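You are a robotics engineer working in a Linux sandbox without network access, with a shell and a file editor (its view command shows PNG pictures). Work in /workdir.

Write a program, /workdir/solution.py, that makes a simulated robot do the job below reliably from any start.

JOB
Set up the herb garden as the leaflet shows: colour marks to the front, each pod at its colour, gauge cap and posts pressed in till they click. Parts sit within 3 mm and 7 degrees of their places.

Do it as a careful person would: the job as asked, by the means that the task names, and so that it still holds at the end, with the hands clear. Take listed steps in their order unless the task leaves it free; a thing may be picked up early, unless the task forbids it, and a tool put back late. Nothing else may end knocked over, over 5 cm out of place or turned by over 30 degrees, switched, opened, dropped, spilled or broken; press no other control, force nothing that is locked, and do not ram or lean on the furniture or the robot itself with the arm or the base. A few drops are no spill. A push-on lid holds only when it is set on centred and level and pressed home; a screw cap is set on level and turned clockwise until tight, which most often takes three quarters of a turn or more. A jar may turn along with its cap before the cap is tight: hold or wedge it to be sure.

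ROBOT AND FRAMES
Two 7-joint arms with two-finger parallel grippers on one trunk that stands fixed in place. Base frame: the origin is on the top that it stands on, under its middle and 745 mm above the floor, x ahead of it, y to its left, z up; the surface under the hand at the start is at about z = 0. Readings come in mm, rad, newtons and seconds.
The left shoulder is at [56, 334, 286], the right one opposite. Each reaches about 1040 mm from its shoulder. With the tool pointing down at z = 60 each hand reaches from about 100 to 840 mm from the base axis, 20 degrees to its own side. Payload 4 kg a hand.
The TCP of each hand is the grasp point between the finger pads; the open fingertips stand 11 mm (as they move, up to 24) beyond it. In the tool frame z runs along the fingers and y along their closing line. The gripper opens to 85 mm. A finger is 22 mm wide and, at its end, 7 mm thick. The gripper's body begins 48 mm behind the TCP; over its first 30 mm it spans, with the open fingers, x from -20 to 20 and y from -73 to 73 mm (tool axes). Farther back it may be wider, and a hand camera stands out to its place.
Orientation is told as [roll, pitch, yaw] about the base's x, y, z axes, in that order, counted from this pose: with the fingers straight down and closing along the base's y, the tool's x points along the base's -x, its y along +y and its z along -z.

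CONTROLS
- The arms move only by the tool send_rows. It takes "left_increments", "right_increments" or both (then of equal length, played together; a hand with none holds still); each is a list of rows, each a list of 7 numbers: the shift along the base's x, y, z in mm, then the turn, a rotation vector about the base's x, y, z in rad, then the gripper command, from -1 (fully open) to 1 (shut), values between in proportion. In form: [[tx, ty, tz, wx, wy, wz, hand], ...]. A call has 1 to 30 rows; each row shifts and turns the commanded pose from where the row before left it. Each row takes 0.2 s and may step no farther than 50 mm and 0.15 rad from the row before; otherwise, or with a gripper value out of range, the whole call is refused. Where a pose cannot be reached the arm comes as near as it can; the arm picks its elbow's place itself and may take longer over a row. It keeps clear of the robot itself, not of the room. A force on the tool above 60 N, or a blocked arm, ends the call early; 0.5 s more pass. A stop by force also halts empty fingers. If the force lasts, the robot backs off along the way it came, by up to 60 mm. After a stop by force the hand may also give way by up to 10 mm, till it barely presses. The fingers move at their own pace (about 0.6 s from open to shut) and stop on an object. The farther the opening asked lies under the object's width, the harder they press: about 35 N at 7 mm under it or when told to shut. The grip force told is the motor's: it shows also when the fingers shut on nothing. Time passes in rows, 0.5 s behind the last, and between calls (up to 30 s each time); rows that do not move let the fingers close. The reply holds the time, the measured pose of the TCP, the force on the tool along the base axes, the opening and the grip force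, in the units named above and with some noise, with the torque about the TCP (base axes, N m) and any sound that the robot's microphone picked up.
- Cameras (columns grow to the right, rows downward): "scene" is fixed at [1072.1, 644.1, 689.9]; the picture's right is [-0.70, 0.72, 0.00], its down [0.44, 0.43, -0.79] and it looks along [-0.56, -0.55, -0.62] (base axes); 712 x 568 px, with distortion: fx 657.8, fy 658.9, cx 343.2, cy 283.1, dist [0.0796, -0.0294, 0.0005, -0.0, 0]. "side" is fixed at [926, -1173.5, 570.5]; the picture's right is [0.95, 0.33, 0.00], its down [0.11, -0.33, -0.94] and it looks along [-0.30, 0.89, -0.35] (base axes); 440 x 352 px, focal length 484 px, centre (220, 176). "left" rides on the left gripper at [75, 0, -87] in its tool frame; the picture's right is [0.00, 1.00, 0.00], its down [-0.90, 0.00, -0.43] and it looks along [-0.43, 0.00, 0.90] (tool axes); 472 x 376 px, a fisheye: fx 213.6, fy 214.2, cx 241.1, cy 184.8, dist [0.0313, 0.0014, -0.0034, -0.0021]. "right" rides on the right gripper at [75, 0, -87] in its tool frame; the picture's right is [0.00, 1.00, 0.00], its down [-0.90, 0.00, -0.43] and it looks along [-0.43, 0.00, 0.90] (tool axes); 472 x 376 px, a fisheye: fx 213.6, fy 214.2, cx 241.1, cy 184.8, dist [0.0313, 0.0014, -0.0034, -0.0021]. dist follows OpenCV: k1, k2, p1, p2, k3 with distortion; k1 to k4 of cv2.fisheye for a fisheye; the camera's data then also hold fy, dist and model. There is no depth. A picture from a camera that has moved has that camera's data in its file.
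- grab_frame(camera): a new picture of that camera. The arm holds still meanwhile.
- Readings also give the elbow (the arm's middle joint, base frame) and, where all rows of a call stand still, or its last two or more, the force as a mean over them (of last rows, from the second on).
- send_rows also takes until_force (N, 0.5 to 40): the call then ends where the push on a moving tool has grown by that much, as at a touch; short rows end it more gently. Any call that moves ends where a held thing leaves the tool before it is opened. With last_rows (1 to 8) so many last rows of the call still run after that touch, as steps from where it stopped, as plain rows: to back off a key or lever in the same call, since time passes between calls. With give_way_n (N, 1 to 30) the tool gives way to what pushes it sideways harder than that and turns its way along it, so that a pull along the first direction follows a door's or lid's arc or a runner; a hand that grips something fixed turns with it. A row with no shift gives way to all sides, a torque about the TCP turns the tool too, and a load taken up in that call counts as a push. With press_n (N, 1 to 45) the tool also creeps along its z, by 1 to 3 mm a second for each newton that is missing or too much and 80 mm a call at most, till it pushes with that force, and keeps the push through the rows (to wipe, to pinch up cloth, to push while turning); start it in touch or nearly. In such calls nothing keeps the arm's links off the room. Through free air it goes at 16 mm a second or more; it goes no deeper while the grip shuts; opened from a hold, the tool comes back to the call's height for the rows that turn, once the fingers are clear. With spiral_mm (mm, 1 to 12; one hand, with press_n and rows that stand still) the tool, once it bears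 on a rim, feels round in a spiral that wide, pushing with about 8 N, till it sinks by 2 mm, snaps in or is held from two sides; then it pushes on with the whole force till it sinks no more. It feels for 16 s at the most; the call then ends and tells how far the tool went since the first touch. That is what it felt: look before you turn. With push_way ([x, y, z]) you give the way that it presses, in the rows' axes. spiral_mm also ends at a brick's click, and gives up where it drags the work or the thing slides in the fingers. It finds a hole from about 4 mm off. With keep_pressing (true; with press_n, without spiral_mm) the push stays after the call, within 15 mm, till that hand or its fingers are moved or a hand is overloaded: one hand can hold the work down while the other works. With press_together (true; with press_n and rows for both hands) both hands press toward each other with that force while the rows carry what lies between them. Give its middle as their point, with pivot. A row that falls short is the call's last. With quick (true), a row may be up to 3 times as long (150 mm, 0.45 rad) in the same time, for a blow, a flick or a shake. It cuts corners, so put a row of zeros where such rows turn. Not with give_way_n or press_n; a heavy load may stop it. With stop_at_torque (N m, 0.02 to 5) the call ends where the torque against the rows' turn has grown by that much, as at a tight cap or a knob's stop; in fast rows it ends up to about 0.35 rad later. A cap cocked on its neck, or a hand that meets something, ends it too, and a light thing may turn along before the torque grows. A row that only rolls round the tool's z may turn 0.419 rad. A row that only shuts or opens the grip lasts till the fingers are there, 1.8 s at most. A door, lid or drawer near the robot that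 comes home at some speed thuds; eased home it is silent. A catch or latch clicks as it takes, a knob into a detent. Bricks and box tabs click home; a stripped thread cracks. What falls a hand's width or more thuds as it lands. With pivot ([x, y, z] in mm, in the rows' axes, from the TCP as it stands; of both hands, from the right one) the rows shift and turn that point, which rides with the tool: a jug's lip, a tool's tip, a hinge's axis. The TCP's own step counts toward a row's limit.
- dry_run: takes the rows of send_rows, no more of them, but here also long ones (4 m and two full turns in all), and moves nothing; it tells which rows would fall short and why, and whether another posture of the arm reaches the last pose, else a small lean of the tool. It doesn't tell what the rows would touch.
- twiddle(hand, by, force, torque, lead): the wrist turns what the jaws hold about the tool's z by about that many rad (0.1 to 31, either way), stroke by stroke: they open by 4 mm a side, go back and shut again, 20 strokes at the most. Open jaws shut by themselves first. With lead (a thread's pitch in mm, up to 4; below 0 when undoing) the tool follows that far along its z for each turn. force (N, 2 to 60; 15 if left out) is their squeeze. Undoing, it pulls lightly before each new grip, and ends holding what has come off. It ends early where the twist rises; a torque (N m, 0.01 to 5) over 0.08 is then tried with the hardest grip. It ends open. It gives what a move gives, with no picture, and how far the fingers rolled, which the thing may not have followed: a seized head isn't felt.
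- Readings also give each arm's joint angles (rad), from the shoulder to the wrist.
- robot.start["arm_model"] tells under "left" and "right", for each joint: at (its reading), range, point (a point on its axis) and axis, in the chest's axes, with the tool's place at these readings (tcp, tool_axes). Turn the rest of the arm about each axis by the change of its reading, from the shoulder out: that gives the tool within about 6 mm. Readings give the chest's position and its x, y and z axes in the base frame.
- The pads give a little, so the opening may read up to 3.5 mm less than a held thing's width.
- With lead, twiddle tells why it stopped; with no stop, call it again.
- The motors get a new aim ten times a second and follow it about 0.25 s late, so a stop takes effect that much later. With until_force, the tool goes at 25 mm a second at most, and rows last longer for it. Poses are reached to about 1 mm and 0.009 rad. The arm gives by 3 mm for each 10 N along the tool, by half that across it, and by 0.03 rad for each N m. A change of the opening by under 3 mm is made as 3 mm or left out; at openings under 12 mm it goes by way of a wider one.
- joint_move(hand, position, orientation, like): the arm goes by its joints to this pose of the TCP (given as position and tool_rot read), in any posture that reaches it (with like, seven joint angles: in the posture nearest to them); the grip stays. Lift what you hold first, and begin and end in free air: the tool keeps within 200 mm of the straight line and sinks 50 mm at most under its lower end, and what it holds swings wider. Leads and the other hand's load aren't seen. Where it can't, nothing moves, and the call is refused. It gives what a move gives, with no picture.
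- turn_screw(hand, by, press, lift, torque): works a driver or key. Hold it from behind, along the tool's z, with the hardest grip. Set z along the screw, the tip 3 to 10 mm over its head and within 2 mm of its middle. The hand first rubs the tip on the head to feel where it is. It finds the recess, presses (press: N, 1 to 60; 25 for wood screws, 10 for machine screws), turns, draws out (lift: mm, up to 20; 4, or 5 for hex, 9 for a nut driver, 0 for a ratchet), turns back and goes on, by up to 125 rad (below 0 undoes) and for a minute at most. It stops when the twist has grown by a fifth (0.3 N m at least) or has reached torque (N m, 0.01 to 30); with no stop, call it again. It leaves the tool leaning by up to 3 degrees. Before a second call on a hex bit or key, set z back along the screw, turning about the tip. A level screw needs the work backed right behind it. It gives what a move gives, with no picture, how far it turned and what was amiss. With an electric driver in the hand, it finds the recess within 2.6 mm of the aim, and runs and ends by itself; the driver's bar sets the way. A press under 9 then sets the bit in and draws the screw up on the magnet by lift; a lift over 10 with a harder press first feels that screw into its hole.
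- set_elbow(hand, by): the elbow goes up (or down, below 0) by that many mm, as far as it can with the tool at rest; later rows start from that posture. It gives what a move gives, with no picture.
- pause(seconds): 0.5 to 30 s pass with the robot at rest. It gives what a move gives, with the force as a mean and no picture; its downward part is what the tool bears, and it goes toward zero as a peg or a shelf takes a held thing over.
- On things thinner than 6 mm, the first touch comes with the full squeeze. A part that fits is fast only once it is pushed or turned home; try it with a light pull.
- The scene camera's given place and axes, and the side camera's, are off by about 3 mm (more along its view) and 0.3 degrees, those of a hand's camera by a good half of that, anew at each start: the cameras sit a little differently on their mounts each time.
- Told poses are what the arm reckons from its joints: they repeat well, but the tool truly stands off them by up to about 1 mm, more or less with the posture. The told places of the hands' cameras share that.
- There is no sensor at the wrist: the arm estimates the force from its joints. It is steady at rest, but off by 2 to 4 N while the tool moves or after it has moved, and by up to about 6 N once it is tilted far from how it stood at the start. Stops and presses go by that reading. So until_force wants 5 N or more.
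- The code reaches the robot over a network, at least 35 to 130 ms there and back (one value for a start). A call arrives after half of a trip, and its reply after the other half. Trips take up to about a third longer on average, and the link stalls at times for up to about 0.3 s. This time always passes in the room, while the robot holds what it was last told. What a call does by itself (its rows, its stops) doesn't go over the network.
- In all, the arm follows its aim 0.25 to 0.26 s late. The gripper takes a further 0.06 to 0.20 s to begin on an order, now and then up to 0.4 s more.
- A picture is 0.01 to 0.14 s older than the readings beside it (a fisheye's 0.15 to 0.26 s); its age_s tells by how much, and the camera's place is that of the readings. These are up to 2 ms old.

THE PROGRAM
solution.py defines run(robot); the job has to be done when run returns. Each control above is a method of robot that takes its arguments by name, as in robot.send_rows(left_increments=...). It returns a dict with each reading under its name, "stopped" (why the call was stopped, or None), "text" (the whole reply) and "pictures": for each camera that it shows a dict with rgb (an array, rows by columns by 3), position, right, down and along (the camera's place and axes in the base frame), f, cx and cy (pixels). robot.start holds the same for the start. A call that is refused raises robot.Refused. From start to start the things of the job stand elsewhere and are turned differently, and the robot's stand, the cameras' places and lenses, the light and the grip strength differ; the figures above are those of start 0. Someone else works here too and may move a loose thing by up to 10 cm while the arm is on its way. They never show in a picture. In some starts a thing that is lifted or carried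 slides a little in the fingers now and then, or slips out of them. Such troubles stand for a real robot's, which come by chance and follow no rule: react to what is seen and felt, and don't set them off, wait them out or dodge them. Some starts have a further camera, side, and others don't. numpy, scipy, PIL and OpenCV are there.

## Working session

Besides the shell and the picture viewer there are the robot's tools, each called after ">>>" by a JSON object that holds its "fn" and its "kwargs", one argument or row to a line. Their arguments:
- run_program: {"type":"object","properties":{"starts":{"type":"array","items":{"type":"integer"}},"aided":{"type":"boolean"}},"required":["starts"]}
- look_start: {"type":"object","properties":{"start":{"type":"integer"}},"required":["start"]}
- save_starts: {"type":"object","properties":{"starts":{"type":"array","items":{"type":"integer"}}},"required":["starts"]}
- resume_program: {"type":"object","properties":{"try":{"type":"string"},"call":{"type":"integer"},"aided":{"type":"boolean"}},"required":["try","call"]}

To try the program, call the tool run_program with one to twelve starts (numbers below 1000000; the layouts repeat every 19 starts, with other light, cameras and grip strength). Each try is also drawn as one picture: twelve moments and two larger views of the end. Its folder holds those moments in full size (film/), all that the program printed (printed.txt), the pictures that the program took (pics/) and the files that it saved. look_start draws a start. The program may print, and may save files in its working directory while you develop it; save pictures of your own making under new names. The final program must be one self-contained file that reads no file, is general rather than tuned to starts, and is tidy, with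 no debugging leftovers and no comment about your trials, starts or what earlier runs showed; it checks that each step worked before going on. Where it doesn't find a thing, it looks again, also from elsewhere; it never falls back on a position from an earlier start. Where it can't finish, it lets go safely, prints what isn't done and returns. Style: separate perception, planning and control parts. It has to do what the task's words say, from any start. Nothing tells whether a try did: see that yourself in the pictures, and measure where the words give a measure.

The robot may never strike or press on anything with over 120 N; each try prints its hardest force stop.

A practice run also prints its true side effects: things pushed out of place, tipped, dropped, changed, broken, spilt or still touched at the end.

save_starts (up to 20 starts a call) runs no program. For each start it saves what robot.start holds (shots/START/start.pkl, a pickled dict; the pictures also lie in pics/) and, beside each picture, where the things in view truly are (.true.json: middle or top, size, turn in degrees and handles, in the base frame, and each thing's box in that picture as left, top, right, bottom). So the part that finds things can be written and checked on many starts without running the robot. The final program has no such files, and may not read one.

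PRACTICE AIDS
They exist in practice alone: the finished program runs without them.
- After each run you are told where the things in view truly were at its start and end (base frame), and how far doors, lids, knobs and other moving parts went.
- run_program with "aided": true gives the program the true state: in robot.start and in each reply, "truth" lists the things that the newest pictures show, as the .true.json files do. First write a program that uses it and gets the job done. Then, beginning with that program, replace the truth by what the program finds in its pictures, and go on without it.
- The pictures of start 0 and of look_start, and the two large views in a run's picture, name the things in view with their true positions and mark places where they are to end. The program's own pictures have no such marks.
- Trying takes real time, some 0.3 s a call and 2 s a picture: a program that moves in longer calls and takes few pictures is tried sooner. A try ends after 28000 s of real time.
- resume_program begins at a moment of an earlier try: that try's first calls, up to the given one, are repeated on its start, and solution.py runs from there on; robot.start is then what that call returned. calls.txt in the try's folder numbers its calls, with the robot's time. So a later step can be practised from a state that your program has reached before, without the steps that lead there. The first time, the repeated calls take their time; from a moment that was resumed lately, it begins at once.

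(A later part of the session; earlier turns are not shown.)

```bash
cd /workdir && cat dev/cfg.json && cat src/80_job.py
```

```text
{}
# ---------------------------------------------------------------------------
# The job
# ---------------------------------------------------------------------------

@dataclass
class Seat:
    """A part's place in the tank's frame."""
    name: str
    x: float
    z: float
    entry: float            # from this far above its place the part may meet what it goes into
    play: float             # it is aimed to within this
    slack: float            # it is in when it stops no farther than this above its place
    clicks: bool = False
    part: Body = None       # once one has been set there
    done: bool = False      # once that has been pressed home or seen there
    doubt: str = None


def leaflet_steps(colours):
    return ([Seat("deck", 0, LEDGE_HEIGHT, 8, 0.5, 2), Seat("float", 0, 6, 80, 0.7, 5), Seat("cap", 0, 70, 30, 0.5, 5, True)]
            + [Seat("basket", x, 38, 32, 1.0, 4) for x in HOLE_XS]
            + [Seat(colour + " pod", x, 41, 43, 1.0, 4) for x, colour in zip(HOLE_XS, colours)]
            + [Seat("dome", x, 70, 24, 0.6, 6) for x in HOLE_XS]
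            + [Seat("post", x, 51.5, 19, 0.5, 6, True) for x in POST_XS] + [Seat("lamp", 0, 215, 12, 0.5, 3)])


ATTEMPTS = 6
SURVEY_HEIGHT = 370.0
HOVER = 20.0            # a part is brought this far over what it may meet
FOUR_LOOKS = ((30, -70), (30, 70), (-130, 110), (-130, -110))
TWO_LOOKS = ((20, -60), (-20, 60))
UNSEEN = Body("unseen", Shape([Box(900, 1700, 0, 185)], round=False), level_pose(550, 0, 0))


class Job:
    def __init__(self, robot):
        self.link = Link(robot)
        self.arms = {name: Arm(self.link, name) for name in ("left", "right")}
        self.linkages = {name: arm.linkage for name, arm in self.arms.items()}
        self.cameras = Cameras(self.link, self.arms)
        self.scene = Scene()
        self.calibrated = set()
        self.searching = True   # then unknown things may stand anywhere
        self.held = None
        self.rest = None        # where the held part can be put down
        self.tried_grasps = []  # since the last part went in
        self.suspect = None     # where something was last found amiss
        self.seats = []
        self.thuds_explained = self.snaps_explained = 0

    # -- moving

    def obstacles(self, *but):
        return self.scene.bodies(self.held, *but) + self.scene.vanished + [UNSEEN] * self.searching

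    def balls(self, arm):
        if self.held and self.held.parent is arm:
            return with_load(hand_balls(arm.opening), self.held.shape, self.held.local)
        return np.vstack([hand_balls(opening) for opening in {round(arm.opening), round(arm.asked)}])

    def go(self, arm, goals):
        """Takes the hand to the first of the goals that it has a clear way to, and gives that goal."""
        arm.resync()
        for goal in goals[:6]:
            route = plan_route(arm.linkage, arm.pose, goal, self.balls(arm), self.obstacles(), arm.twist)
            if route is None:
                continue
            self.make_room(arm, route)
            if arm.can_follow(route):
                arm.travel(route)
                return goal
        raise NoWay(f"the {arm.name} arm has no clear way")

    def make_room(self, arm, route):
        idle = next(other for other in self.arms.values() if other is not arm)
        poses = np.array(arm.way(route, 80, 0.5))
        busy = np.concatenate([ball_centres(poses, self.balls(arm)[::5]), arm.linkage.links(poses)[:, 6:]], 1)
        self.park(idle, busy.reshape(-1, 3))

    def park(self, arm, busy):
        parking = plan_parking(arm.linkage, arm.pose, busy, self.obstacles())
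        if parking is not None and np.linalg.norm((parking - arm.pose)[:3, 3]) > 10:
            arm.travel(plan_route(arm.linkage, arm.pose, parking, self.balls(arm), self.obstacles(), arm.twist) or [parking])

    def withdraw(self, arm, least=0.0):
        """Raises the hand straight up till it is clear, even if it opens fully."""
        balls = np.vstack([self.balls(arm), hand_balls(FULL_OPENING)])
        arm.resync()
        rise = plan_withdrawal(arm.linkage, arm.pose, least, balls, self.scene.bodies(self.held))
        if rise > 0:
            arm.shift(UP * rise)

    # -- looking

    def nearest_arm(self, point):
        return min(self.arms.values(), key=lambda arm: np.linalg.norm((arm.linkage.shoulder - point)[:2]))

    def look_at(self, arm, target, height=SURVEY_HEIGHT, twist=None):
        eye = self.cameras.in_tool[arm.name][:3, 3]
        if not (self.held and self.held.parent is arm):
            arm.asked = FULL_OPENING
        self.go(arm, plan_vantages(arm.linkage, arm.pose, eye, target, height, self.obstacles(), twist))
        return self.cameras.take(arm.name)

    def calibrate(self, arm):
        target = self.scene.tank.pose[:3, 3]
        twists = np.array([-1.7, 0.0, 1.7]) * (1 if arm.twist < 0 else -1)
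        views = [self.look_at(arm, target, 310, twist) for twist in twists]
        mount = self.scene.calibrate(views)
        if mount is None:
            raise Setback("the tank is not where it was")
        self.cameras.mounts[arm.name] = mount
        self.calibrated.add(arm.name)
        return views

    def look_round(self, spot, offsets, height=SURVEY_HEIGHT):
        """Views of a spot from a fixed camera, and from those of the offsets that the nearest hand can get to."""
        arm, views = self.nearest_arm(spot), []
        if arm.name not in self.calibrated:
            self.calibrate(arm)
        ahead = unit((spot - arm.linkage.shoulder) * [1, 1, 0])
        for along, across in offsets:
            with suppress(NoWay):
                view = self.look_at(arm, spot + along * ahead + across * np.cross(UP, ahead), height, 0.0)
                views.append(view)
        return views + [self.cameras.take(name) for name in self.cameras.fixed[:1]]

    def survey(self, spot, offsets=FOUR_LOOKS):
        """Looks at a spot from several sides, checks the parts known there and adds the missing ones."""
        views = self.look_round(spot * [1, 1, 0], offsets)
        if len(views) > 2:
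            self.scene.confirm(views)
            self.scene.search(views, around(spot, 270), anyhow=bool(self.seats))
        return views

    def sweep(self):
        """Surveys all round the tank till no part is missing."""
        middle = self.scene.tank.pose[:3, 3]
        spots = [spot for spot in middle + lattice((-130, 130), (-520, -260, 0, 260, 520), (0,))
                 if 300 < np.linalg.norm((spot - self.nearest_arm(spot).linkage.shoulder)[:2]) < 780]
        known = np.array([body.middle for body in self.scene.bodies(self.scene.leaflet)])
        for spot in sorted(spots, key=lambda spot: np.linalg.norm(known - spot, axis=1).min()):
            if self.scene.missing():
                self.survey(spot)

    def find_tank(self):
        """Makes sure of the tank's place: near where it was if it is known, else wherever it is."""
        scene, cameras = self.scene, self.cameras
        if scene.tank is None:
            views = cameras.first_views
            for y in (0, -300, 300):
                if scene.find_tank(views):
                    return
                views = [self.look_at(self.nearest_arm([480, y, 0]), np.array([480, y, 0])), cameras.take(cameras.fixed[0])]
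            if not scene.find_tank(views):
                raise Setback("the tank is not to be seen")
            return
        middle = scene.tank.pose[:3, 3]
        arm = self.nearest_arm(middle)
        if self.held and self.held.parent is arm:
            arm = next(other for other in self.arms.values() if other is not arm)
        views = [self.look_at(arm, middle), cameras.take(cameras.fixed[0])]
        if not scene.track_garden(views) and not (scene.find_tank(views, around(middle, 320)) and scene.track_garden(views)):
            raise Setback("the tank is not to be seen")

    def prepare(self):
        """Finds the tank, its front, the kit and the order of the colours."""
        scene, cameras = self.scene, self.cameras
        scene.find_leaflet(cameras.first_views)
        if scene.tank is None:
            self.find_tank()
        middle = scene.tank.pose[:3, 3]
        views = self.calibrate(self.nearest_arm(middle))
        for name in cameras.fixed:
            views.append(cameras.take(name))
            cameras.mounts[name] = scene.calibrate_fixed(views[-1])
        distant = list(views)
        for spot in scene.guess_deck(distant):
            views += self.survey(spot, TWO_LOOKS)
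        for spot in scene.guess_kit(distant):
            views += self.survey(spot)
        self.sweep()
        if "post" in scene.missing():
            raise Setback("a post is not to be seen")
        for spot in transform(scene.tank.pose, lattice((0,), (-210, 210), (0,))):
            if scene.find_front(views)[0] < 0.02:
                views.append(self.look_at(self.nearest_arm(spot), spot, 280))
        front, back = scene.find_front(views)
        if front - back < 0.03:
            raise Setback("the tank's front is not to be seen")
        decks = [body for body in scene.loose if body.shape is DECK]
        if not decks:
            raise Setback("the deck is not to be seen")
        colours = scene.mark_colours(decks[0], views)
        self.seats, self.searching = leaflet_steps(colours), False

    # -- taking and setting down

    def goal(self, seat):
        return self.scene.tank.pose @ level_pose(seat.x, 0, seat.z)

    def choose(self, transfers, entry):
        """The best of the transfers that has a clear route, or None; grasps like those that failed come late."""
        def cost(transfer):
            grasp = transfer.part.pose @ transfer.grip
            failures = sum(np.linalg.norm((grasp - failed)[:3, 3]) < 20 and np.linalg.norm(turn_between(grasp, failed)) < 0.5
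                           for failed in self.tried_grasps)
            return transfer.cost + 2 * failures + 0.5 * (transfer.hand not in self.calibrated)

        for transfer in sorted(transfers, key=cost)[:30]:
            part = transfer.part
            balls = with_load(hand_balls(part.shape.width), part.shape, inverse(transfer.grip))
            hover = shifted(transfer.goal @ transfer.grip, UP * (entry + 8))
            if plan_route(self.linkages[transfer.hand], part.pose @ transfer.grip, hover, balls, self.obstacles(part)):
                return transfer
        return None

    def fetch(self, seat):
        """Takes up a part for the seat; one that has fallen over is first stood up, if it has to be."""
        parts = [part for part in self.scene.loose if part.name == seat.name]
        for stopovers_left in (3, 2, 1, 0):
            transfers = [transfer for part in parts for transfer in
                         plan_transfers(self.linkages, part, self.goal(seat), seat.entry, self.obstacles(part))]
            transfer = self.choose([transfer for transfer in transfers if not transfer.awkward], seat.entry)
            if transfer or not stopovers_left or not any(self.turn_up(part) for part in parts if part.fallen):
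                break
        transfer = transfer or self.choose(transfers, seat.entry)
        if transfer is None:
            raise Setback(f"there is no way to bring a {seat.name}" if parts else f"no {seat.name} is to be seen")
        self.pick(transfer)

    def turn_up(self, part):
        """Sets a fallen part down a step nearer to standing; tells whether there was a way."""
        views = self.look_round((part.middle + self.scene.tank.middle) / 2, TWO_LOOKS)
        places = self.scene.free_places(views[:-1], part)
        if part.shape.floor(part.pose) < RAISED:
            places.append(level_pose(*part.middle[:2], TRAY_FLOOR / 2))
        transfer = self.choose(plan_stopovers(self.linkages, part, places, self.obstacles(part)), 17)
        if transfer:
            self.pick(transfer)
            self.rest = transfer.goal
            self.put_down()
        return transfer is not None

    def sight(self, arm, part, views):
        """Adds the hand's picture to the views and fits the part to them."""
        views.append(self.cameras.take(arm.name))
        if not self.scene.refine(part, views):
            self.scene.forget(part)
            raise Setback(f"the {part.name} is not where it was")

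    def approach(self, arm, part, grip):
        """Looks at the part closely and brings the open fingers over it; gives the pose in which to grasp it."""
        views, arm.asked = [], FULL_OPENING
        if lean_of(part.pose) < 0.3:
            eye = self.cameras.in_tool[arm.name][:3, 3]
            self.go(arm, plan_overlooks(arm.linkage, part.pose @ grip, eye, part, self.obstacles()))
        else:
            views = self.look_round(part.middle, TWO_LOOKS, 200)[:-1]
            self.look_at(arm, part.middle, 170)
        self.sight(arm, part, views)
        rise = UP * (grip_depth(part.pose @ grip, part) + 18)
        arm.asked = min(part.shape.width + APPROACH_ROOM, FULL_OPENING)
        self.go(arm, [shifted(part.pose @ grip, rise)])
        self.sight(arm, part, views)
        grasp = (levelled(part.pose, part.pose[2, 3]) if part.shape.round and not part.fallen else part.pose) @ grip
        arm.settle(shifted(grasp, rise), [[0, 0, 0]], 1.5, 1)
        return grasp

    def pick(self, transfer):
        arm, part, shape = self.arms[transfer.hand], transfer.part, transfer.part.shape
        if arm.name not in self.calibrated:
            self.calibrate(arm)
        self.suspect = part.middle
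        self.tried_grasps.append(part.pose @ transfer.grip)
        grasp = self.approach(arm, part, transfer.grip)
        if arm.lower(arm.pose[2, 3] - grasp[2, 3]) and arm.pose[2, 3] > grasp[2, 3] + 2:
            raise Setback(f"the fingers met something beside the {part.name}")
        arm.settle(grasp, [[0, 0, 0]], 1.8, 1)
        arm.set_opening(shape.width - shape.squeeze)
        if not arm.grips(shape.width):
            arm.set_opening(shape.width + APPROACH_ROOM)
            raise Setback(f"the fingers missed the {part.name}")
        self.held, self.rest = part, part.pose
        part.attach(arm)
        part.local = between_jaws(shape, part.local, inverse(transfer.grip))
        arm.shift(UP * 25, 9)
        self.check_hold()

    def check_hold(self):
        if not self.held.parent.grips(self.held.shape.width):
            raise Setback(f"the {self.held.name} slipped out of the fingers")

    def release(self):
        part, arm, self.held = self.held, self.held.parent, None
        arm.set_opening(part.shape.width + RELEASE_ROOM)
        part.attach(None)
        self.withdraw(arm, grip_depth(arm.pose, part) + 22)

    def look_at_held(self):
        self.check_hold()
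        arm = self.held.parent
        views = self.cameras.take_pair(arm)
        self.scene.track_held(self.held, views, arm.pose)
        return views

    def bring(self, seat):
        """Takes the held part over its place and looks at both; gives its goal in the tank's frame."""
        scene, part, arm = self.scene, self.held, self.held.parent
        goal = plan_setting(arm.linkage, arm.pose, part.shape, inverse(part.local), self.goal(seat), seat.entry,
                            seat.slack - 1, self.obstacles())
        if goal is None:
            raise NoWay(f"the {part.name} cannot be set down as it is held")
        goal, self.suspect = inverse(scene.tank.pose) @ goal, None
        tops = [body.local[2, 3] + body.shape.height for body in scene.installed if abs(body.local[0, 3] - seat.x) < 160]
        rises = max([seat.entry + HOVER] + [top + 14 - seat.z for top in tops]), seat.entry + HOVER, seat.entry + 10
        hovers = [self.tool_above(goal, rise) for rise in rises]
        if part.shape is LAMP:
            hovers = [shifted(hovers[0], scene.tank.pose[:3, 1] * aside) for aside in (-120, 120, -90, 90)]
        self.go(arm, hovers)
        if not scene.track_garden(self.look_at_held()[:1], seat.x):
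            raise Setback("the tank is not where it was")
        if part.shape is LAMP:
            self.go(arm, [self.tool_above(goal, rise) for rise in rises])
            self.look_at_held()
        return goal

    def tool_above(self, goal, rise):
        return shifted(self.scene.tank.pose @ goal @ inverse(self.held.local), UP * rise)

    def insert(self, seat, goal):
        """Lowers the held part into its place; tells whether it went in."""
        part, arm = self.held, self.held.parent

        def height():
            return (inverse(self.scene.tank.pose) @ part.pose)[2, 3] - seat.z

        ends = [[0, 0, 0]] if part.shape.round else [[-140, 0, 0], [140, 0, 0]]
        arm.settle(self.tool_above(goal, seat.entry + 5), transform(part.local, ends), seat.play)
        self.check_hold()
        arm.lower(height() + 2 + 3 * seat.clicks, 5.0 if part.shape is DOME else TOUCH_FORCE)
        if height() > seat.slack:
            self.look_at_held()
        if height() > seat.slack:
            arm.wiggle(10, 4)
        if height() > seat.slack:
            self.look_at_held()
        self.check_hold()
        return height() <= seat.slack

    def place(self, seat):
        part, arm = self.held, self.held.parent
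        try:
            for _ in range(2):
                goal = self.bring(seat)
                if self.insert(seat, goal):
                    break
                self.withdraw(arm, 20)
            else:
                raise NoWay(f"the {part.name} does not go in")
        except NoWay:
            self.put_down()
            raise
        self.release()
        self.occupy(seat, part, goal)

    def occupy(self, seat, part, local):
        part.parent, part.local = self.scene.tank, local
        self.scene.install(part)
        seat.part, seat.doubt, self.tried_grasps = part, None, []

    def put_down(self):
        """Sets the held part down at its resting place."""
        part, arm = self.held, self.held.parent
        goal = plan_setting(arm.linkage, arm.pose, part.shape, inverse(part.local), self.rest, 0, 5, self.obstacles())
        tool = (self.rest if goal is None else goal) @ inverse(part.local)
        self.go(arm, [shifted(tool, UP * 25)])
        arm.settle(shifted(tool, UP * 22), [part.local[:3, 3]], 0.7)
        arm.lower(28)
        self.release()
        if part.shape.round:
            lean, place = part.shape.nearest_rest(part.pose, part.shape.floor(self.rest))
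            part.pose = place @ part.shape.resting(lean)

    def click(self, arm, seat):
        """Presses on the part's top with the shut fingers; tells whether it snapped home."""
        self.scene.track_garden([self.cameras.take(arm.name)], seat.x)
        top = transform(seat.part.pose, UP * seat.part.shape.height)
        presses = plan_presses(arm.linkage, arm.pose, top, self.obstacles(seat.part))
        arm.set_opening(0)
        over = self.go(arm, [shifted(press, UP * 12) for press in presses])
        arm.settle(over, [UP * tip_depth(0)], 1.0, 2)
        arm.lower(17)
        snapped = arm.press_till_snap()
        self.withdraw(arm, 25)
        return snapped

    def verify(self, seat, views):
        """Checks that the part is at its place, if need be from other sides; if it is not, searches for it."""
        scene, part = self.scene, seat.part
        if scene.seated(part, views):
            return
        views = self.look_round(part.middle, TWO_LOOKS, 220)
        scene.track_garden(views[:-1], seat.x)
        if scene.seated(part, views):
            return
        scene.installed.remove(part)
        self.survey(part.middle)
        if part.name not in scene.missing():
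            seat.part, seat.done = None, False
            raise Setback(f"the {part.name} did not stay at its place")
        scene.installed.append(part)
        seat.doubt = "is not plainly seen at its place"

    def review(self):
        """Looks whether the small parts that are in have stayed in."""
        thuds = self.link.thuds()
        for side in (-1, 1):
            seats = [seat for seat in self.seats if seat.done and seat.part.shape.round and not seat.clicks
                     and np.copysign(1, seat.x) == side and self.scene.uncovered(seat.part)]
            if seats:
                views = self.look_round(transform(self.scene.tank.pose, [80 * side, 0, 100]), [(0, 0)], 240)
                self.scene.track_garden(views[:-1], 80 * side)
            for seat in seats:
                self.verify(seat, views)
        self.thuds_explained = thuds

    def secure(self, seat):
        """Presses a part that is at its place till it clicks, if it is to click, or else looks at it."""
        arm = min(self.arms.values(), key=lambda arm: np.linalg.norm(arm.pose[:3, 3] - seat.part.middle))
        clicked = seat.clicks and (self.link.snaps() > self.snaps_explained or any(self.click(arm, seat) for _ in range(3)))
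        if not clicked:
            seat.doubt = "was not heard to click" if seat.clicks else None
            views = self.cameras.take_pair(arm)
            self.scene.track_garden(views[:1], seat.x)
            self.verify(seat, views)
        seat.done, self.snaps_explained = True, self.link.snaps()

    def install(self, seat):
        if seat.part is None:
            if self.held is None:
                self.fetch(seat)
            self.place(seat)
        self.secure(seat)

    def open_seats(self):
        return [seat for seat in self.seats if not seat.done]

    def advance(self):
        """Does the first step of the leaflet that is not done."""
        for seat in self.open_seats()[:1]:
            if self.held is None and seat.part is None and (self.link.thuds() > self.thuds_explained or seat is self.seats[-1]):
                self.review()
            self.install(seat)

    # -- going on after setbacks

    def unwind(self, arm):
        """Gives an arm its first posture back, high above everything."""
        arm.shift(UP * max(arm.home[2, 3] - arm.pose[2, 3], 0), 40)
        self.make_room(arm, [arm.home])
        if arm.pose[2, 3] > arm.home[2, 3] - 40:
            arm.unwind()

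    def search_seats(self):
        """Looks whether a lost part has dropped into a place: into its own, or into one that it has to be taken from."""
        scene, shape = self.scene, KINDS[self.open_seats()[0].name].shape
        for seat in self.open_seats():
            names = [name for name in scene.missing() if KINDS[name].shape is shape]
            if names and seat.part is None and KINDS[seat.name].shape is shape and shape is not DECK:
                views = self.look_round(transform(self.goal(seat), shape.middle), TWO_LOOKS, 220)
                scene.track_garden(views[:-1], seat.x)
                for part in [Body(name, shape, self.goal(seat)) for name in names]:
                    if seat.part is None and scene.seated(part, views):
                        scene.loose.append(part)
                        if part.name == seat.name:
                            self.occupy(seat, part, level_pose(seat.x, 0, seat.z))

    def search_lost(self):
        """Looks where something was amiss; for what is still missing, in the places, all round, and on the garden."""
        if self.suspect is not None:
            self.survey(self.suspect)
        self.search_seats()
        self.sweep()
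        if self.scene.missing() and self.scene.tank.shape is GARDEN:
            self.scene.search_garden(self.look_round(self.scene.tank.middle, FOUR_LOOKS, 280))

    def recover(self):
        """Frees the hands and looks again at whatever may have changed."""
        if self.held and not self.held.parent.grips(self.held.shape.width):
            self.suspect = self.held.middle
            self.scene.loose.remove(self.held)
            self.held = None
        for arm in self.arms.values():
            self.withdraw(arm)
            if arm.wound_up() and not (self.held and self.held.parent is arm):
                self.unwind(arm)
        self.searching = True
        try:
            with suppress(Setback):
                self.find_tank()
            if self.seats and self.held is None:
                self.search_lost()
        finally:
            self.searching = not self.seats

    def persist(self, step):
        """Tries a step till it works, with a new look after each setback; tells whether it did."""
        for attempt in range(ATTEMPTS):
            try:
                if attempt:
                    self.recover()
                step()
                return True
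            except Setback as setback:
                print(f"Setback: {setback}.")
        return False

    def work(self):
        if self.seats or self.persist(self.prepare):
            for _ in range(2 * len(self.seats)):
                if not self.open_seats() or not self.persist(self.advance):
                    break

    def finish(self):
        """Puts down what is held and takes both hands away from the garden."""
        try:
            if self.held and self.held.parent.grips(self.held.shape.width):
                self.put_down()
            for arm in self.arms.values():
                self.withdraw(arm)
                if self.scene.tank:
                    self.park(arm, transform(self.scene.tank.pose, lattice((-150, 0, 150), (0,), (70, 230))))
        except Setback as setback:
            print(f"Setback while leaving: {setback}.")

    def report(self):
        lines = [f"Not sure: the {seat.name} {seat.doubt}." for seat in self.seats if seat.done and seat.doubt]
        undone = [seat.name for seat in self.open_seats()] if self.seats else ["everything"]
        if undone:
            lines.append("Not done: " + ", ".join(undone) + ".")
        print("\n".join(lines) or "The herb garden is set up.")


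def run(robot):
    job = Job(robot)
    job.work()
    job.finish()
    job.report()
```

```bash
cd /workdir && cat dev/load.py dev/st.py dev/ed.py dev/wrap.py dev/build.sh dev/ev.sh; ls dev shots runs | head -150
```

```text
import sys,pickle,glob,time,json
for f in sorted(glob.glob('/workdir/src/[0-9]*.py')): exec(compile(open(f).read(),f,'exec'))
np.set_printoptions(precision=2,suppress=True,linewidth=200)
def overlay(shape,pose,v,size=360,others=(),pad=6):
    o=Outline(shape,pose,v,others)
    if len(o.pixels)==0: return np.zeros((size,size,3),np.uint8)
    gap,w=o.match(1.5)
    lo,hi=o.pixels.min(0)-pad,o.pixels.max(0)+pad; c=(lo+hi)/2; s=size/(hi-lo).max()
    A=np.array([[s,0,size/2-s*c[0]],[0,s,size/2-s*c[1]]])
    im=cv2.warpAffine((255*(v.image[...,::-1].clip(0,255)/255)**0.7*(0.6+0.4*v.free[...,None])).astype(np.uint8),A,(size,size),flags=cv2.INTER_CUBIC)
    for p,g,ww in zip(o.pixels,gap,w):
        q=(p*s+A[:,2]); cv2.circle(im,(int(q[0]*16),int(q[1]*16)),16,(0,255,0) if abs(g)<.7 and ww>.15 else (0,0,255),-1,cv2.LINE_AA,4)
    return im
def sheet(ims,cols,name='/workdir/tmp/a.png'):
    ims=list(ims)
    while len(ims)%cols: ims.append(ims[0]*0)
    cv2.imwrite(name,np.vstack([np.hstack(ims[i:i+cols]) for i in range(0,len(ims),cols)]))
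def shot(i):
    s = pickle.load(open(f'/workdir/shots/{i}/start.pkl', 'rb')); d = {}
    for c in s['pictures']:
        for o in json.load(open(f'/workdir/shots/{i}/pics/000_{c}.true.json'))['things']: d[(o['name'], tuple(o['centre']))] = o
    return s, list(d.values())
def revive(d):
    v=View.__new__(View); v.__dict__.update(d); v._maps={}; return v
def views(run):
    o=pickle.load(open(glob.glob(f'/workdir/runs/{run}/views.pkl')[0],'rb'))
    return {k:([revive(d) for d in vs] if k not in('truth','calhand') else vs) for k,vs in o.items()}
def pic(v,size=(472,376)):
    return cv2.resize((255*(v.image[...,::-1].clip(0,255)/255)**0.8*(0.55+0.45*v.free[...,None])+np.array([60,0,0])*(1-v.free[...,None])).clip(0,255).astype(np.uint8),size,interpolation=cv2.INTER_AREA)
def V(run,i):
    o=pickle.load(open(glob.glob(f'/workdir/runs/{run}/v{i:03d}.pkl')[0],'rb')); v=revive(o['view']); v.image=v.image.astype(np.float32)
    v.bodies=[Body(n,globals()[s],p) for n,s,p,h in o['bodies']]; v.held=next((b for b,x in zip(v.bodies,o['bodies']) if x[3]),None); v.truth=o['truth']; v.tools=o['tools']; v.name=o['name']
    return v
import re
def zoom(v,shape,pose,size=480,pad=10,gamma=.55,every=2):
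    o=Outline(shape,pose,v)
    if not len(o.pixels): return np.zeros((size,size,3),np.uint8)
    lo,hi=o.pixels.min(0)-pad,o.pixels.max(0)+pad; c=(lo+hi)/2; s=size/(hi-lo).max(); A=np.array([[s,0,size/2-s*c[0]],[0,s,size/2-s*c[1]]])
    im=cv2.warpAffine(v.image[...,::-1],A,(size,size),flags=cv2.INTER_CUBIC); im=(255*(im.clip(0,255)/np.percentile(im,98)).clip(0,1)**gamma).astype(np.uint8)
    for q in o.pixels[::every]*s+A[:,2]: cv2.circle(im,(int(q[0]),int(q[1])),1,(0,0,255),-1)
    return im
def helds(run):
    out=[]
    for blk in open(f'runs/{run}/log.txt').read().split('== ')[1:]:
        for n in re.findall(r'pic (\d+) scene #\d+\n(?:    .*\n)*  held',blk): out.append(int(n)-1)
    return out
def remask(v):
    v.free[:]=0; v.free[3:-3,3:-3]=1
    for pose,op in v.tools.values():
        for blk in hand_blocks(op): v.hide(transform(pose,blk),1)
        b=hand_balls(op); b=b[b[:,2]<-70]; v.hide_balls(ball_centres(pose,b),b[:,3])
    return v
exec(open('dev/load.py').read())
def state(path):
    class U(pickle.Unpickler):
        def persistent_load(s, i): return globals()[i[1]]
        def find_class(s, m, n):
            return globals()[n] if n in globals() and isinstance(globals()[n], type) and not m.startswith(('numpy','scipy','builtins')) else super().find_class(m, n)
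    return U(open(path, 'rb')).load()[0]
def sub(f,a,b,n=1):
    p='/workdir/src/'+f if not f.startswith('/') else f; s=open(p).read()
    assert s.count(a)>=1,('not found',f,a[:60]); assert n==0 or s.count(a)==n,('count',s.count(a),f,a[:60])
    open(p,'w').write(s.replace(a,b))
def cut(f,a,b,new):
    p='/workdir/src/'+f; s=open(p).read(); i=s.index(a); j=s.index(b,i+1) if b else len(s)
    open(p,'w').write(s[:i]+new+s[j:])


# ---- development wrapper (never part of the final program)
import pickle, time, json, os, traceback, builtins
np.set_printoptions(precision=2, suppress=True, linewidth=220)
_cfg = json.load(open('/workdir/dev/cfg.json')) if os.path.exists('/workdir/dev/cfg.json') else {}
_G = {'calls': 0, 'pics': 0, 'job': None, 'truth': None, 't': 0, 'step': -1, 'odd': {}}
def _log(*a):
    with open('log.txt', 'a') as f: builtins.print(*a, file=f)
def print(*a):
    _log('!!', *a); builtins.print(f"t{_G['t']}", *a)
def _p(P):
    return f"{P[:3,3].round(1)} yaw {np.degrees(yaw_of(P)):.2f} tilt {(P[:2,2]*1000).round()}"
def _rel(P):
    j = _G['job']; return _p(inverse(j.scene.tank.pose) @ P)
class _Robot:
    def __init__(s, r): s._r = r; s.Refused = r.Refused; s.start = r.start
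    def __getattr__(s, n):
        f = getattr(s._r, n)
        def call(**k):
            r = f(**k); _G['calls'] += 1
            if r.get('truth'): _G['truth'] = r['truth']
            _G['t'] = r.get('time_s', _G['t'])
            if n == 'send_rows':
                h = 'left' if 'left_increments' in k else 'right'; rows = np.array(k[h + '_increments']); o = {a: b for a, b in k.items() if 'increments' not in a and a != 'push_way'}
                extra = {a: b for a, b in r.items() if not a.startswith(('left_', 'right_', 'chest', 'stopped', 'left joints', 'right joints')) and a not in ('text', 'pictures', 'time_s', 'truth')}
                st = r['stopped']; st = '' if not st else 'TOUCH' if 'as much as was asked' in st else 'STOP ' + st
                _log(f"   #{_G['calls']} t{_G['t']} {h[0]} n{len(rows)} d{rows[:,:3].sum(0).round(1)} w{(rows[:,3:6].sum(0)*1000).round()} {o or ''} -> {r[h+'_position']} F{np.round(r.get(h+'_mean force', r[h+'_wrist_force']),1)} o{r[h+'_opening']}/{r[h+'_grip_force']} {st} {extra or ''}")
            elif n == 'dry_run':
                if 'short' in r['text']: _log('   dry', r['text'][:200])
            elif n == 'grab_frame':
                if 'heard' in r: _log('   heard in picture call', r['heard'])
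            else: _log(f"   #{_G['calls']}", n, k, r['text'][:300])
            return r
        return call
def _wrap(cls, name, after=None, before=None):
    if name not in cls.__dict__: return
    f = cls.__dict__[name]; static = isinstance(f, staticmethod); f = f.__func__ if static else f
    def g(*a, **k):
        try: before and before(*a, **k)
        except Exception: _log('wrapper:', traceback.format_exc()[-200:])
        r = f(*a, **k)
        if after:
            try: after(r, *a, **k)
            except Exception: _log('wrapper:', traceback.format_exc()[-200:])
        return r
    setattr(cls, name, staticmethod(g) if static else g)
_fit_shape = fit_shape
def fit_shape(*a, **k):
    _G['fit'] = r = _fit_shape(*a, **k); return r
_slide = slide_to_edges
def slide_to_edges(*a, **k):
    r = _slide(*a, **k); _G['edge'] = r[0]; _G['edges'] = (_G.get('edges', []) + [round(float(r[0]), 2)])[-4:]; return r
def _f(): f = _G['fit']; return f"{f.support:.2f}/{f.weakest:.2f}/{f.count}"
def _bodies(j): return [(b.name, next(n for n, v in globals().items() if v is b.shape), b.pose, b is j.held) for b in j.scene.bodies()]
_NAMES = {'herb garden tank': 'tank', 'planting deck': 'deck', 'grow lamp': 'lamp', 'level float': 'float', 'pod basket': 'basket', 'pod dome': 'dome',
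          'basil pod': 'green pod', 'chive pod': 'purple pod', 'dill pod': 'yellow pod', 'chilli pod': 'red pod'}
def _compare(j):
    for t in _G['truth'] or []:
        n = _NAMES.get(t['name'], t['name']); bs = [b for b in j.scene.bodies() if b.name == n]
        if not j.seats: continue
        b = min(bs, key=lambda b: np.linalg.norm(b.middle - t['centre']), default=None)
        d = np.array([99, 99, 99.]) if b is None else np.array(t['centre']) - b.middle
        if b is not None and b is j.held:
            _log(f"    true held - belief, tool axes {(d @ b.parent.pose[:3,:3]).round(1)} tilt {t['tilt']} vs {np.degrees(lean_of(b.pose)):.1f}" + (' SLID' if np.linalg.norm(d) > 3.2 or abs(t['tilt'] - np.degrees(lean_of(b.pose))) > 2.5 else ''))
        elif np.linalg.norm(d) > 6 or abs(t['tilt'] - np.degrees(lean_of(b.pose))) > 5:
            key = (n, tuple(np.round(np.array(t['centre']) / 6)), round(t['tilt'] / 5))
            if key not in _G['odd']: _G['odd'][key] = 1; _log('    ODD', n, t['centre'], 'yaw', t['yaw'], 'tilt', t['tilt'], 'true - belief', d.round())
def _take(v, cams, name):
    _G['pics'] += 1; j = _G['job']; v.tag = _G['pics']
    d = dict(v.__dict__); d['_maps'] = {}; d['image'] = v.image.astype(np.float16)
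    pickle.dump({'view': d, 'name': name, 'bodies': _bodies(j), 'truth': _G['truth'], 'tools': {h: (a.pose, a.opening) for h, a in j.arms.items()}}, open(f'v{v.tag:03d}.pkl', 'wb'))
    _log(f"  pic {v.tag} {name} #{_G['calls']}"); _compare(j)
_wrap(Cameras, 'take', _take)
def _save(r, job, *a):
    _G['step'] += 1
    rb = job.link.robot; job.link.robot = None; fv = job.cameras.first_views; job.cameras.first_views = []; st = job.link.start; job.link.start = None
    class P(pickle.Pickler):
        def persistent_id(s, o):
            if isinstance(o, Shape): return ('S', next(n for n, v in globals().items() if v is o))
            if isinstance(o, type) and o.__name__ in globals() and globals()[o.__name__] is o and o.__module__ == Job.__module__: return ('C', o.__name__)
    P(open(f"state{_G['step']:02d}.pkl", 'wb')).dump((job, _G['step'], _G['calls']))
    job.link.robot = rb; job.cameras.first_views = fv; job.link.start = st
    _log(f" saved state {_G['step']} at call {_G['calls']}")
def _restore(path, robot):
    class U(pickle.Unpickler):
        def persistent_load(s, i): return globals()[i[1]]
    job, step, calls = U(open(path, 'rb')).load()
    job.link.robot, job.link.start = robot, robot.start; _G.update(job=job, step=step, calls=calls)
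    job.scene.__dict__.setdefault('vanished', []); job.__dict__.setdefault('thuds_explained', 0); job.__dict__.setdefault('tried_grasps', []); job.__dict__.setdefault('rest', getattr(job, 'taken_from', None))
    job.linkages = {n: a.linkage for n, a in job.arms.items()}
    for a in job.arms.values():
        a.read(robot.start); a.__dict__.setdefault('home', a.pose); a.__dict__.setdefault('home_joints', a.joints)
    if job.seats:
        new = leaflet_steps([s.name.split()[0] for s in job.seats[7:11]])
        for n, o in zip(new, job.seats): n.part = o.part; n.done = o.__dict__.get('done', o.part is not None)
        job.__dict__.setdefault('snaps_explained', job.link.snaps())
        job.seats = new[:_cfg.get('until')]
    return job
_wrap(Job, '__init__', before=lambda j, r: _G.update(job=j))
_inst = Job.install
def _install(j, seat):
    _log(f"== {seat.name} {seat.x} t{_G['t']} cpu {time.process_time():.0f}"); _inst(j, seat); _save(None, j)
Job.install = _install
_wrap(Job, 'recover', None, lambda j: (_log(f"== recover t{_G['t']}"), _save(None, j)))
_wrap(Job, 'review', None, lambda j: _log(f"== review t{_G['t']}"))
_share = colour_share
def colour_share(*a):
    r = _share(*a); _G['share'] = round(float(r), 2); return r
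def _prepared(r, j):
    _log('tank', _p(j.scene.tank.pose), 'missing', j.scene.missing(), [s.name for s in j.seats[7:11]])
    for b in j.scene.loose: _log('  ', b.name, _p(b.pose))
    _save(r, j)
_wrap(Job, 'prepare', _prepared)
_wrap(Scene, 'search', lambda r, s, *a, **k: _log(' search, missing then', s.missing()))
_wrap(Scene, 'search_garden', lambda r, s, *a, **k: _log(' search garden, missing then', s.missing()))
_wrap(Scene, 'find_front', lambda r, s, *a, **k: _log(' front', r))
_wrap(Scene, 'find_tank', lambda r, s, *a, **k: _log(' find_tank', r, s.tank and _p(s.tank.pose)))
_wrap(Scene, 'calibrate', lambda r, s, v: _log(' calib', _f(), None if r is None else (r[:3, 3].round(2), (Rotation.from_matrix(r[:3, :3]).as_rotvec() * 1000).round(1)), 'tank', _p(s.tank.pose)))
_wrap(Scene, 'refine', lambda r, s, part, views: _log('  refine', r, part.name, f"edge {_G['edge']:.2f}", _p(part.pose)))
_wrap(Scene, 'seated', lambda r, s, part, views, *a: _log('  seated', r, part.name, 'colour', _G.pop('share', None), f"edge {_G['edges'][-len(views):]}", _f(), _rel(_G['fit'].pose)))
_wrap(Scene, 'track_garden', lambda r, s, *a, **k: _log('  garden', r, _f(), _p(_G['fit'].pose)))
_wrap(Scene, 'track_held', lambda r, part, view, tool: _log('  held', round(float(r), 2), 'moved', (inverse(tool) @ part.pose - _G['loc'])[:3, 3].round(1), (turn_between(_G['loc'], inverse(tool) @ part.pose) * 1000).round()), lambda part, view, tool: _G.update(loc=inverse(tool) @ part.pose))
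_wrap(Job, 'choose', lambda r, j, ts, e: _log(' choose', len(ts), *([] if r is None else [r.part.name, r.part.middle.round(), f'lean {lean_of(r.part.pose):.2f}', r.hand, f'pitch {np.arccos(np.clip(-r.grip[2,2],-1,1)):.1f} cost {r.cost:.1f} to', r.goal[:3, 3].round(), f'lean {lean_of(r.goal):.2f}'])))
_wrap(Scene, 'free_places', lambda r, *a: _log(' free', [p[:2, 3].round().tolist() for p in r]))
def _joints(r, a, reply): _G[a.name] = np.maximum(_G.get(a.name, 0), np.abs(a.joints))
_wrap(Arm, 'read', _joints)
def _heldrel(r, *a, **k):
    j = _G['job']
    if j.held is not None and np.linalg.norm((j.held.pose - j.scene.tank.pose)[:2, 3]) < 170: _log('    part in tank frame', _rel(j.held.pose), '' if r is None else round(float(r), 2))
for _n in ('lower', 'wiggle', 'settle'): _wrap(Arm, _n, _heldrel)
_run = run
def run(robot):
    robot = _Robot(robot)
    try:
        if _cfg.get('state'):
            job = _restore(_cfg['state'], robot)
            if _cfg.get('recover'): job.recover()
            job.work(); job.finish(); job.report()
        else: _run(robot)
    except Exception:
        _log(traceback.format_exc()); print(traceback.format_exc()[-200:])
    _log(f"end t{_G['t']} cpu {time.process_time():.0f} joints {_G.get('left')} {_G.get('right')}")
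# practice only: let go of chosen parts on purpose, to try the recovery
_bring = Job.bring
def _dropping(j, seat):
    plan = _cfg.get('drops', {})
    key = seat.name.split()[-1]
    if key in plan and not _G.get('dropped' + key):
        _G['dropped' + key] = True
        arm, part = j.held.parent, j.held
        rng = np.random.default_rng(int(abs(j.scene.tank.pose[1, 3]) * 7 + len(key) * 1000 + j.link.start['left_position'][0]) + _cfg.get('seed', 0))
        if rng.random() < _cfg.get('chance', 1):
            route_to = j.goal(seat)[:3, 3]
            for _ in range(200):
                u = rng.uniform(0.1, 1.0); spot = part.middle * (1 - u) + route_to * u + rng.normal(0, 1, 3) * [60, 40, 0] * (key != 'deck'); spot[2] = 20
                if key == 'deck' or (min(b.distance(spot) for b in j.obstacles()) > 55 and spot[0] < 640): break
            tilt = 0 if key == 'deck' else rng.uniform(*plan[key]) * rng.choice([-1, 1])
            tool = make_pose([spot[0], spot[1], 0], tool_rotation(arm.linkage.heading(arm.pose) + rng.uniform(-0.8, 0.8), tilt))
            low = ball_centres(tool, j.balls(arm))[:, 2] - j.balls(arm)[:, 3]
            try:
                j.go(arm, [shifted(tool, UP * (h - low.min())) for h in ((90, 100) if key == 'deck' else (30, 50, 80))])
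                _log(f'DROP {key} at {spot.round()} tilt {tilt:.1f}')
                asked = arm.asked; arm.set_opening(part.shape.width + 14); arm.shift(UP * 70); arm.set_opening(asked)
            except NoWay: _log('no drop')
            j.check_hold()
    return _bring(j, seat)
Job.bring = _dropping
_insert = Job.insert
def _dropping_over(j, seat, goal):
    key = seat.name.split()[-1]
    if key in _cfg.get('over', []) and not _G.get('over' + key):
        _G['over' + key] = True
        arm, part = j.held.parent, j.held
        rng = np.random.default_rng(int(abs(j.scene.tank.pose[1, 3]) * 7 + sum(map(ord, key)) * 1000 + j.link.start['left_position'][0]) + _cfg.get('seed', 0))
        if rng.random() < _cfg.get('chance', 1):
            aside = rng.random() < _cfg.get('aside', 0.5) and key != 'lamp'
            if aside:
                a = rng.uniform(0, 2 * np.pi); arm.shift(rng.uniform(15, 50) * np.array([np.cos(a), np.sin(a), 0]))
            else:
                arm.settle(j.tool_above(goal, seat.entry + 5), transform(part.local, [[0, 0, 0]]), seat.play)
                arm.lower(rng.uniform(0, 0.6) * seat.entry + 1)
            _log(f'DROP {key} aside {aside} at', _rel(part.pose))
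            asked = arm.asked; arm.set_opening(part.shape.width + 8); arm.shift(UP * 60); arm.set_opening(asked)
            j.check_hold()
    return _insert(j, seat, goal)
Job.insert = _dropping_over
#!/bin/bash
# usage: build.sh [dev files...]
cd /workdir; cat src/[0-9]*.py "$@" > solution.py; python -c "import ast;ast.parse(open('solution.py').read())" && wc -l solution.py
#!/bin/bash
# ev.sh run: the events of a log
grep -E "^==|DROP|ODD|!!| choose| free|search|refine False|dry|STOP|SLID|^end" /workdir/runs/$1/log.txt | awk '/^== [^r]/{h=$0; next} /choose/ && / lean 0.0[0-9] (left|right)/{next} {if(h){print h; h=""}; print}' | sed -E 's/  +/ /g; s/\[ /[/g; s/\.0([],])/\1/g; s/ cpu [0-9]+//' | uniq -c | sed -E 's/^ +1 //' | cut -c1-${W:-140}
dev:
base.py
blk.sh
build.sh
cam.py
cfg.json
dims.py
ed.py
ev.sh
ex1.py
ex2.py
ex3.py
ex4.py
load.py
mont.py
plan_test.py
scan_test.py
st.py
t1.py
t10.py
t11.py
t12.py
t13.py
t14.py
t15.py
t16.py
t17.py
t18.py
t19.py
t2.py
t20.py
t21.py
t22.py
t23.py
t24.py
t25.py
t3.py
t4.py
t5.py
t6.py
t7.py
t8.py
t9.py
wrap.py

runs:
002_start13
003_start0
004_start0
005_start0
006_start13
006_start16
006_start7
007_start0
008_start0
009_start1
009_start2
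010_start3
010_start4
010_start5
010_start6
010_start7
010_start8
011_start10
011_start13
011_start16
011_start3
011_start4
011_start5
011_start6
011_start7
011_start8
011_start9
012_start11
012_start12
012_start14
012_start15
012_start17
012_start18
012_start19
012_start20
012_start21
012_start26
012_start35
012_start8
013_start22
013_start23
013_start24
013_start25
013_start26
013_start27
013_start28
013_start29
013_start30
013_start31
013_start32
013_start33
014_start31
015_start1
015_start2
015_start3
015_start4
015_start5
015_start6
016_start34
016_start36
016_start37
016_start38
016_start39
016_start40
016_start41
016_start42
016_start43
016_start44
016_start45
016_start46
017_start10
017_start11
017_start12
017_start13
017_start14
017_start7
017_start8
017_start9

shots:
0
1
10
11
12
13
14
15
16
17
18
2
3
4
5
6
7
8
9
```

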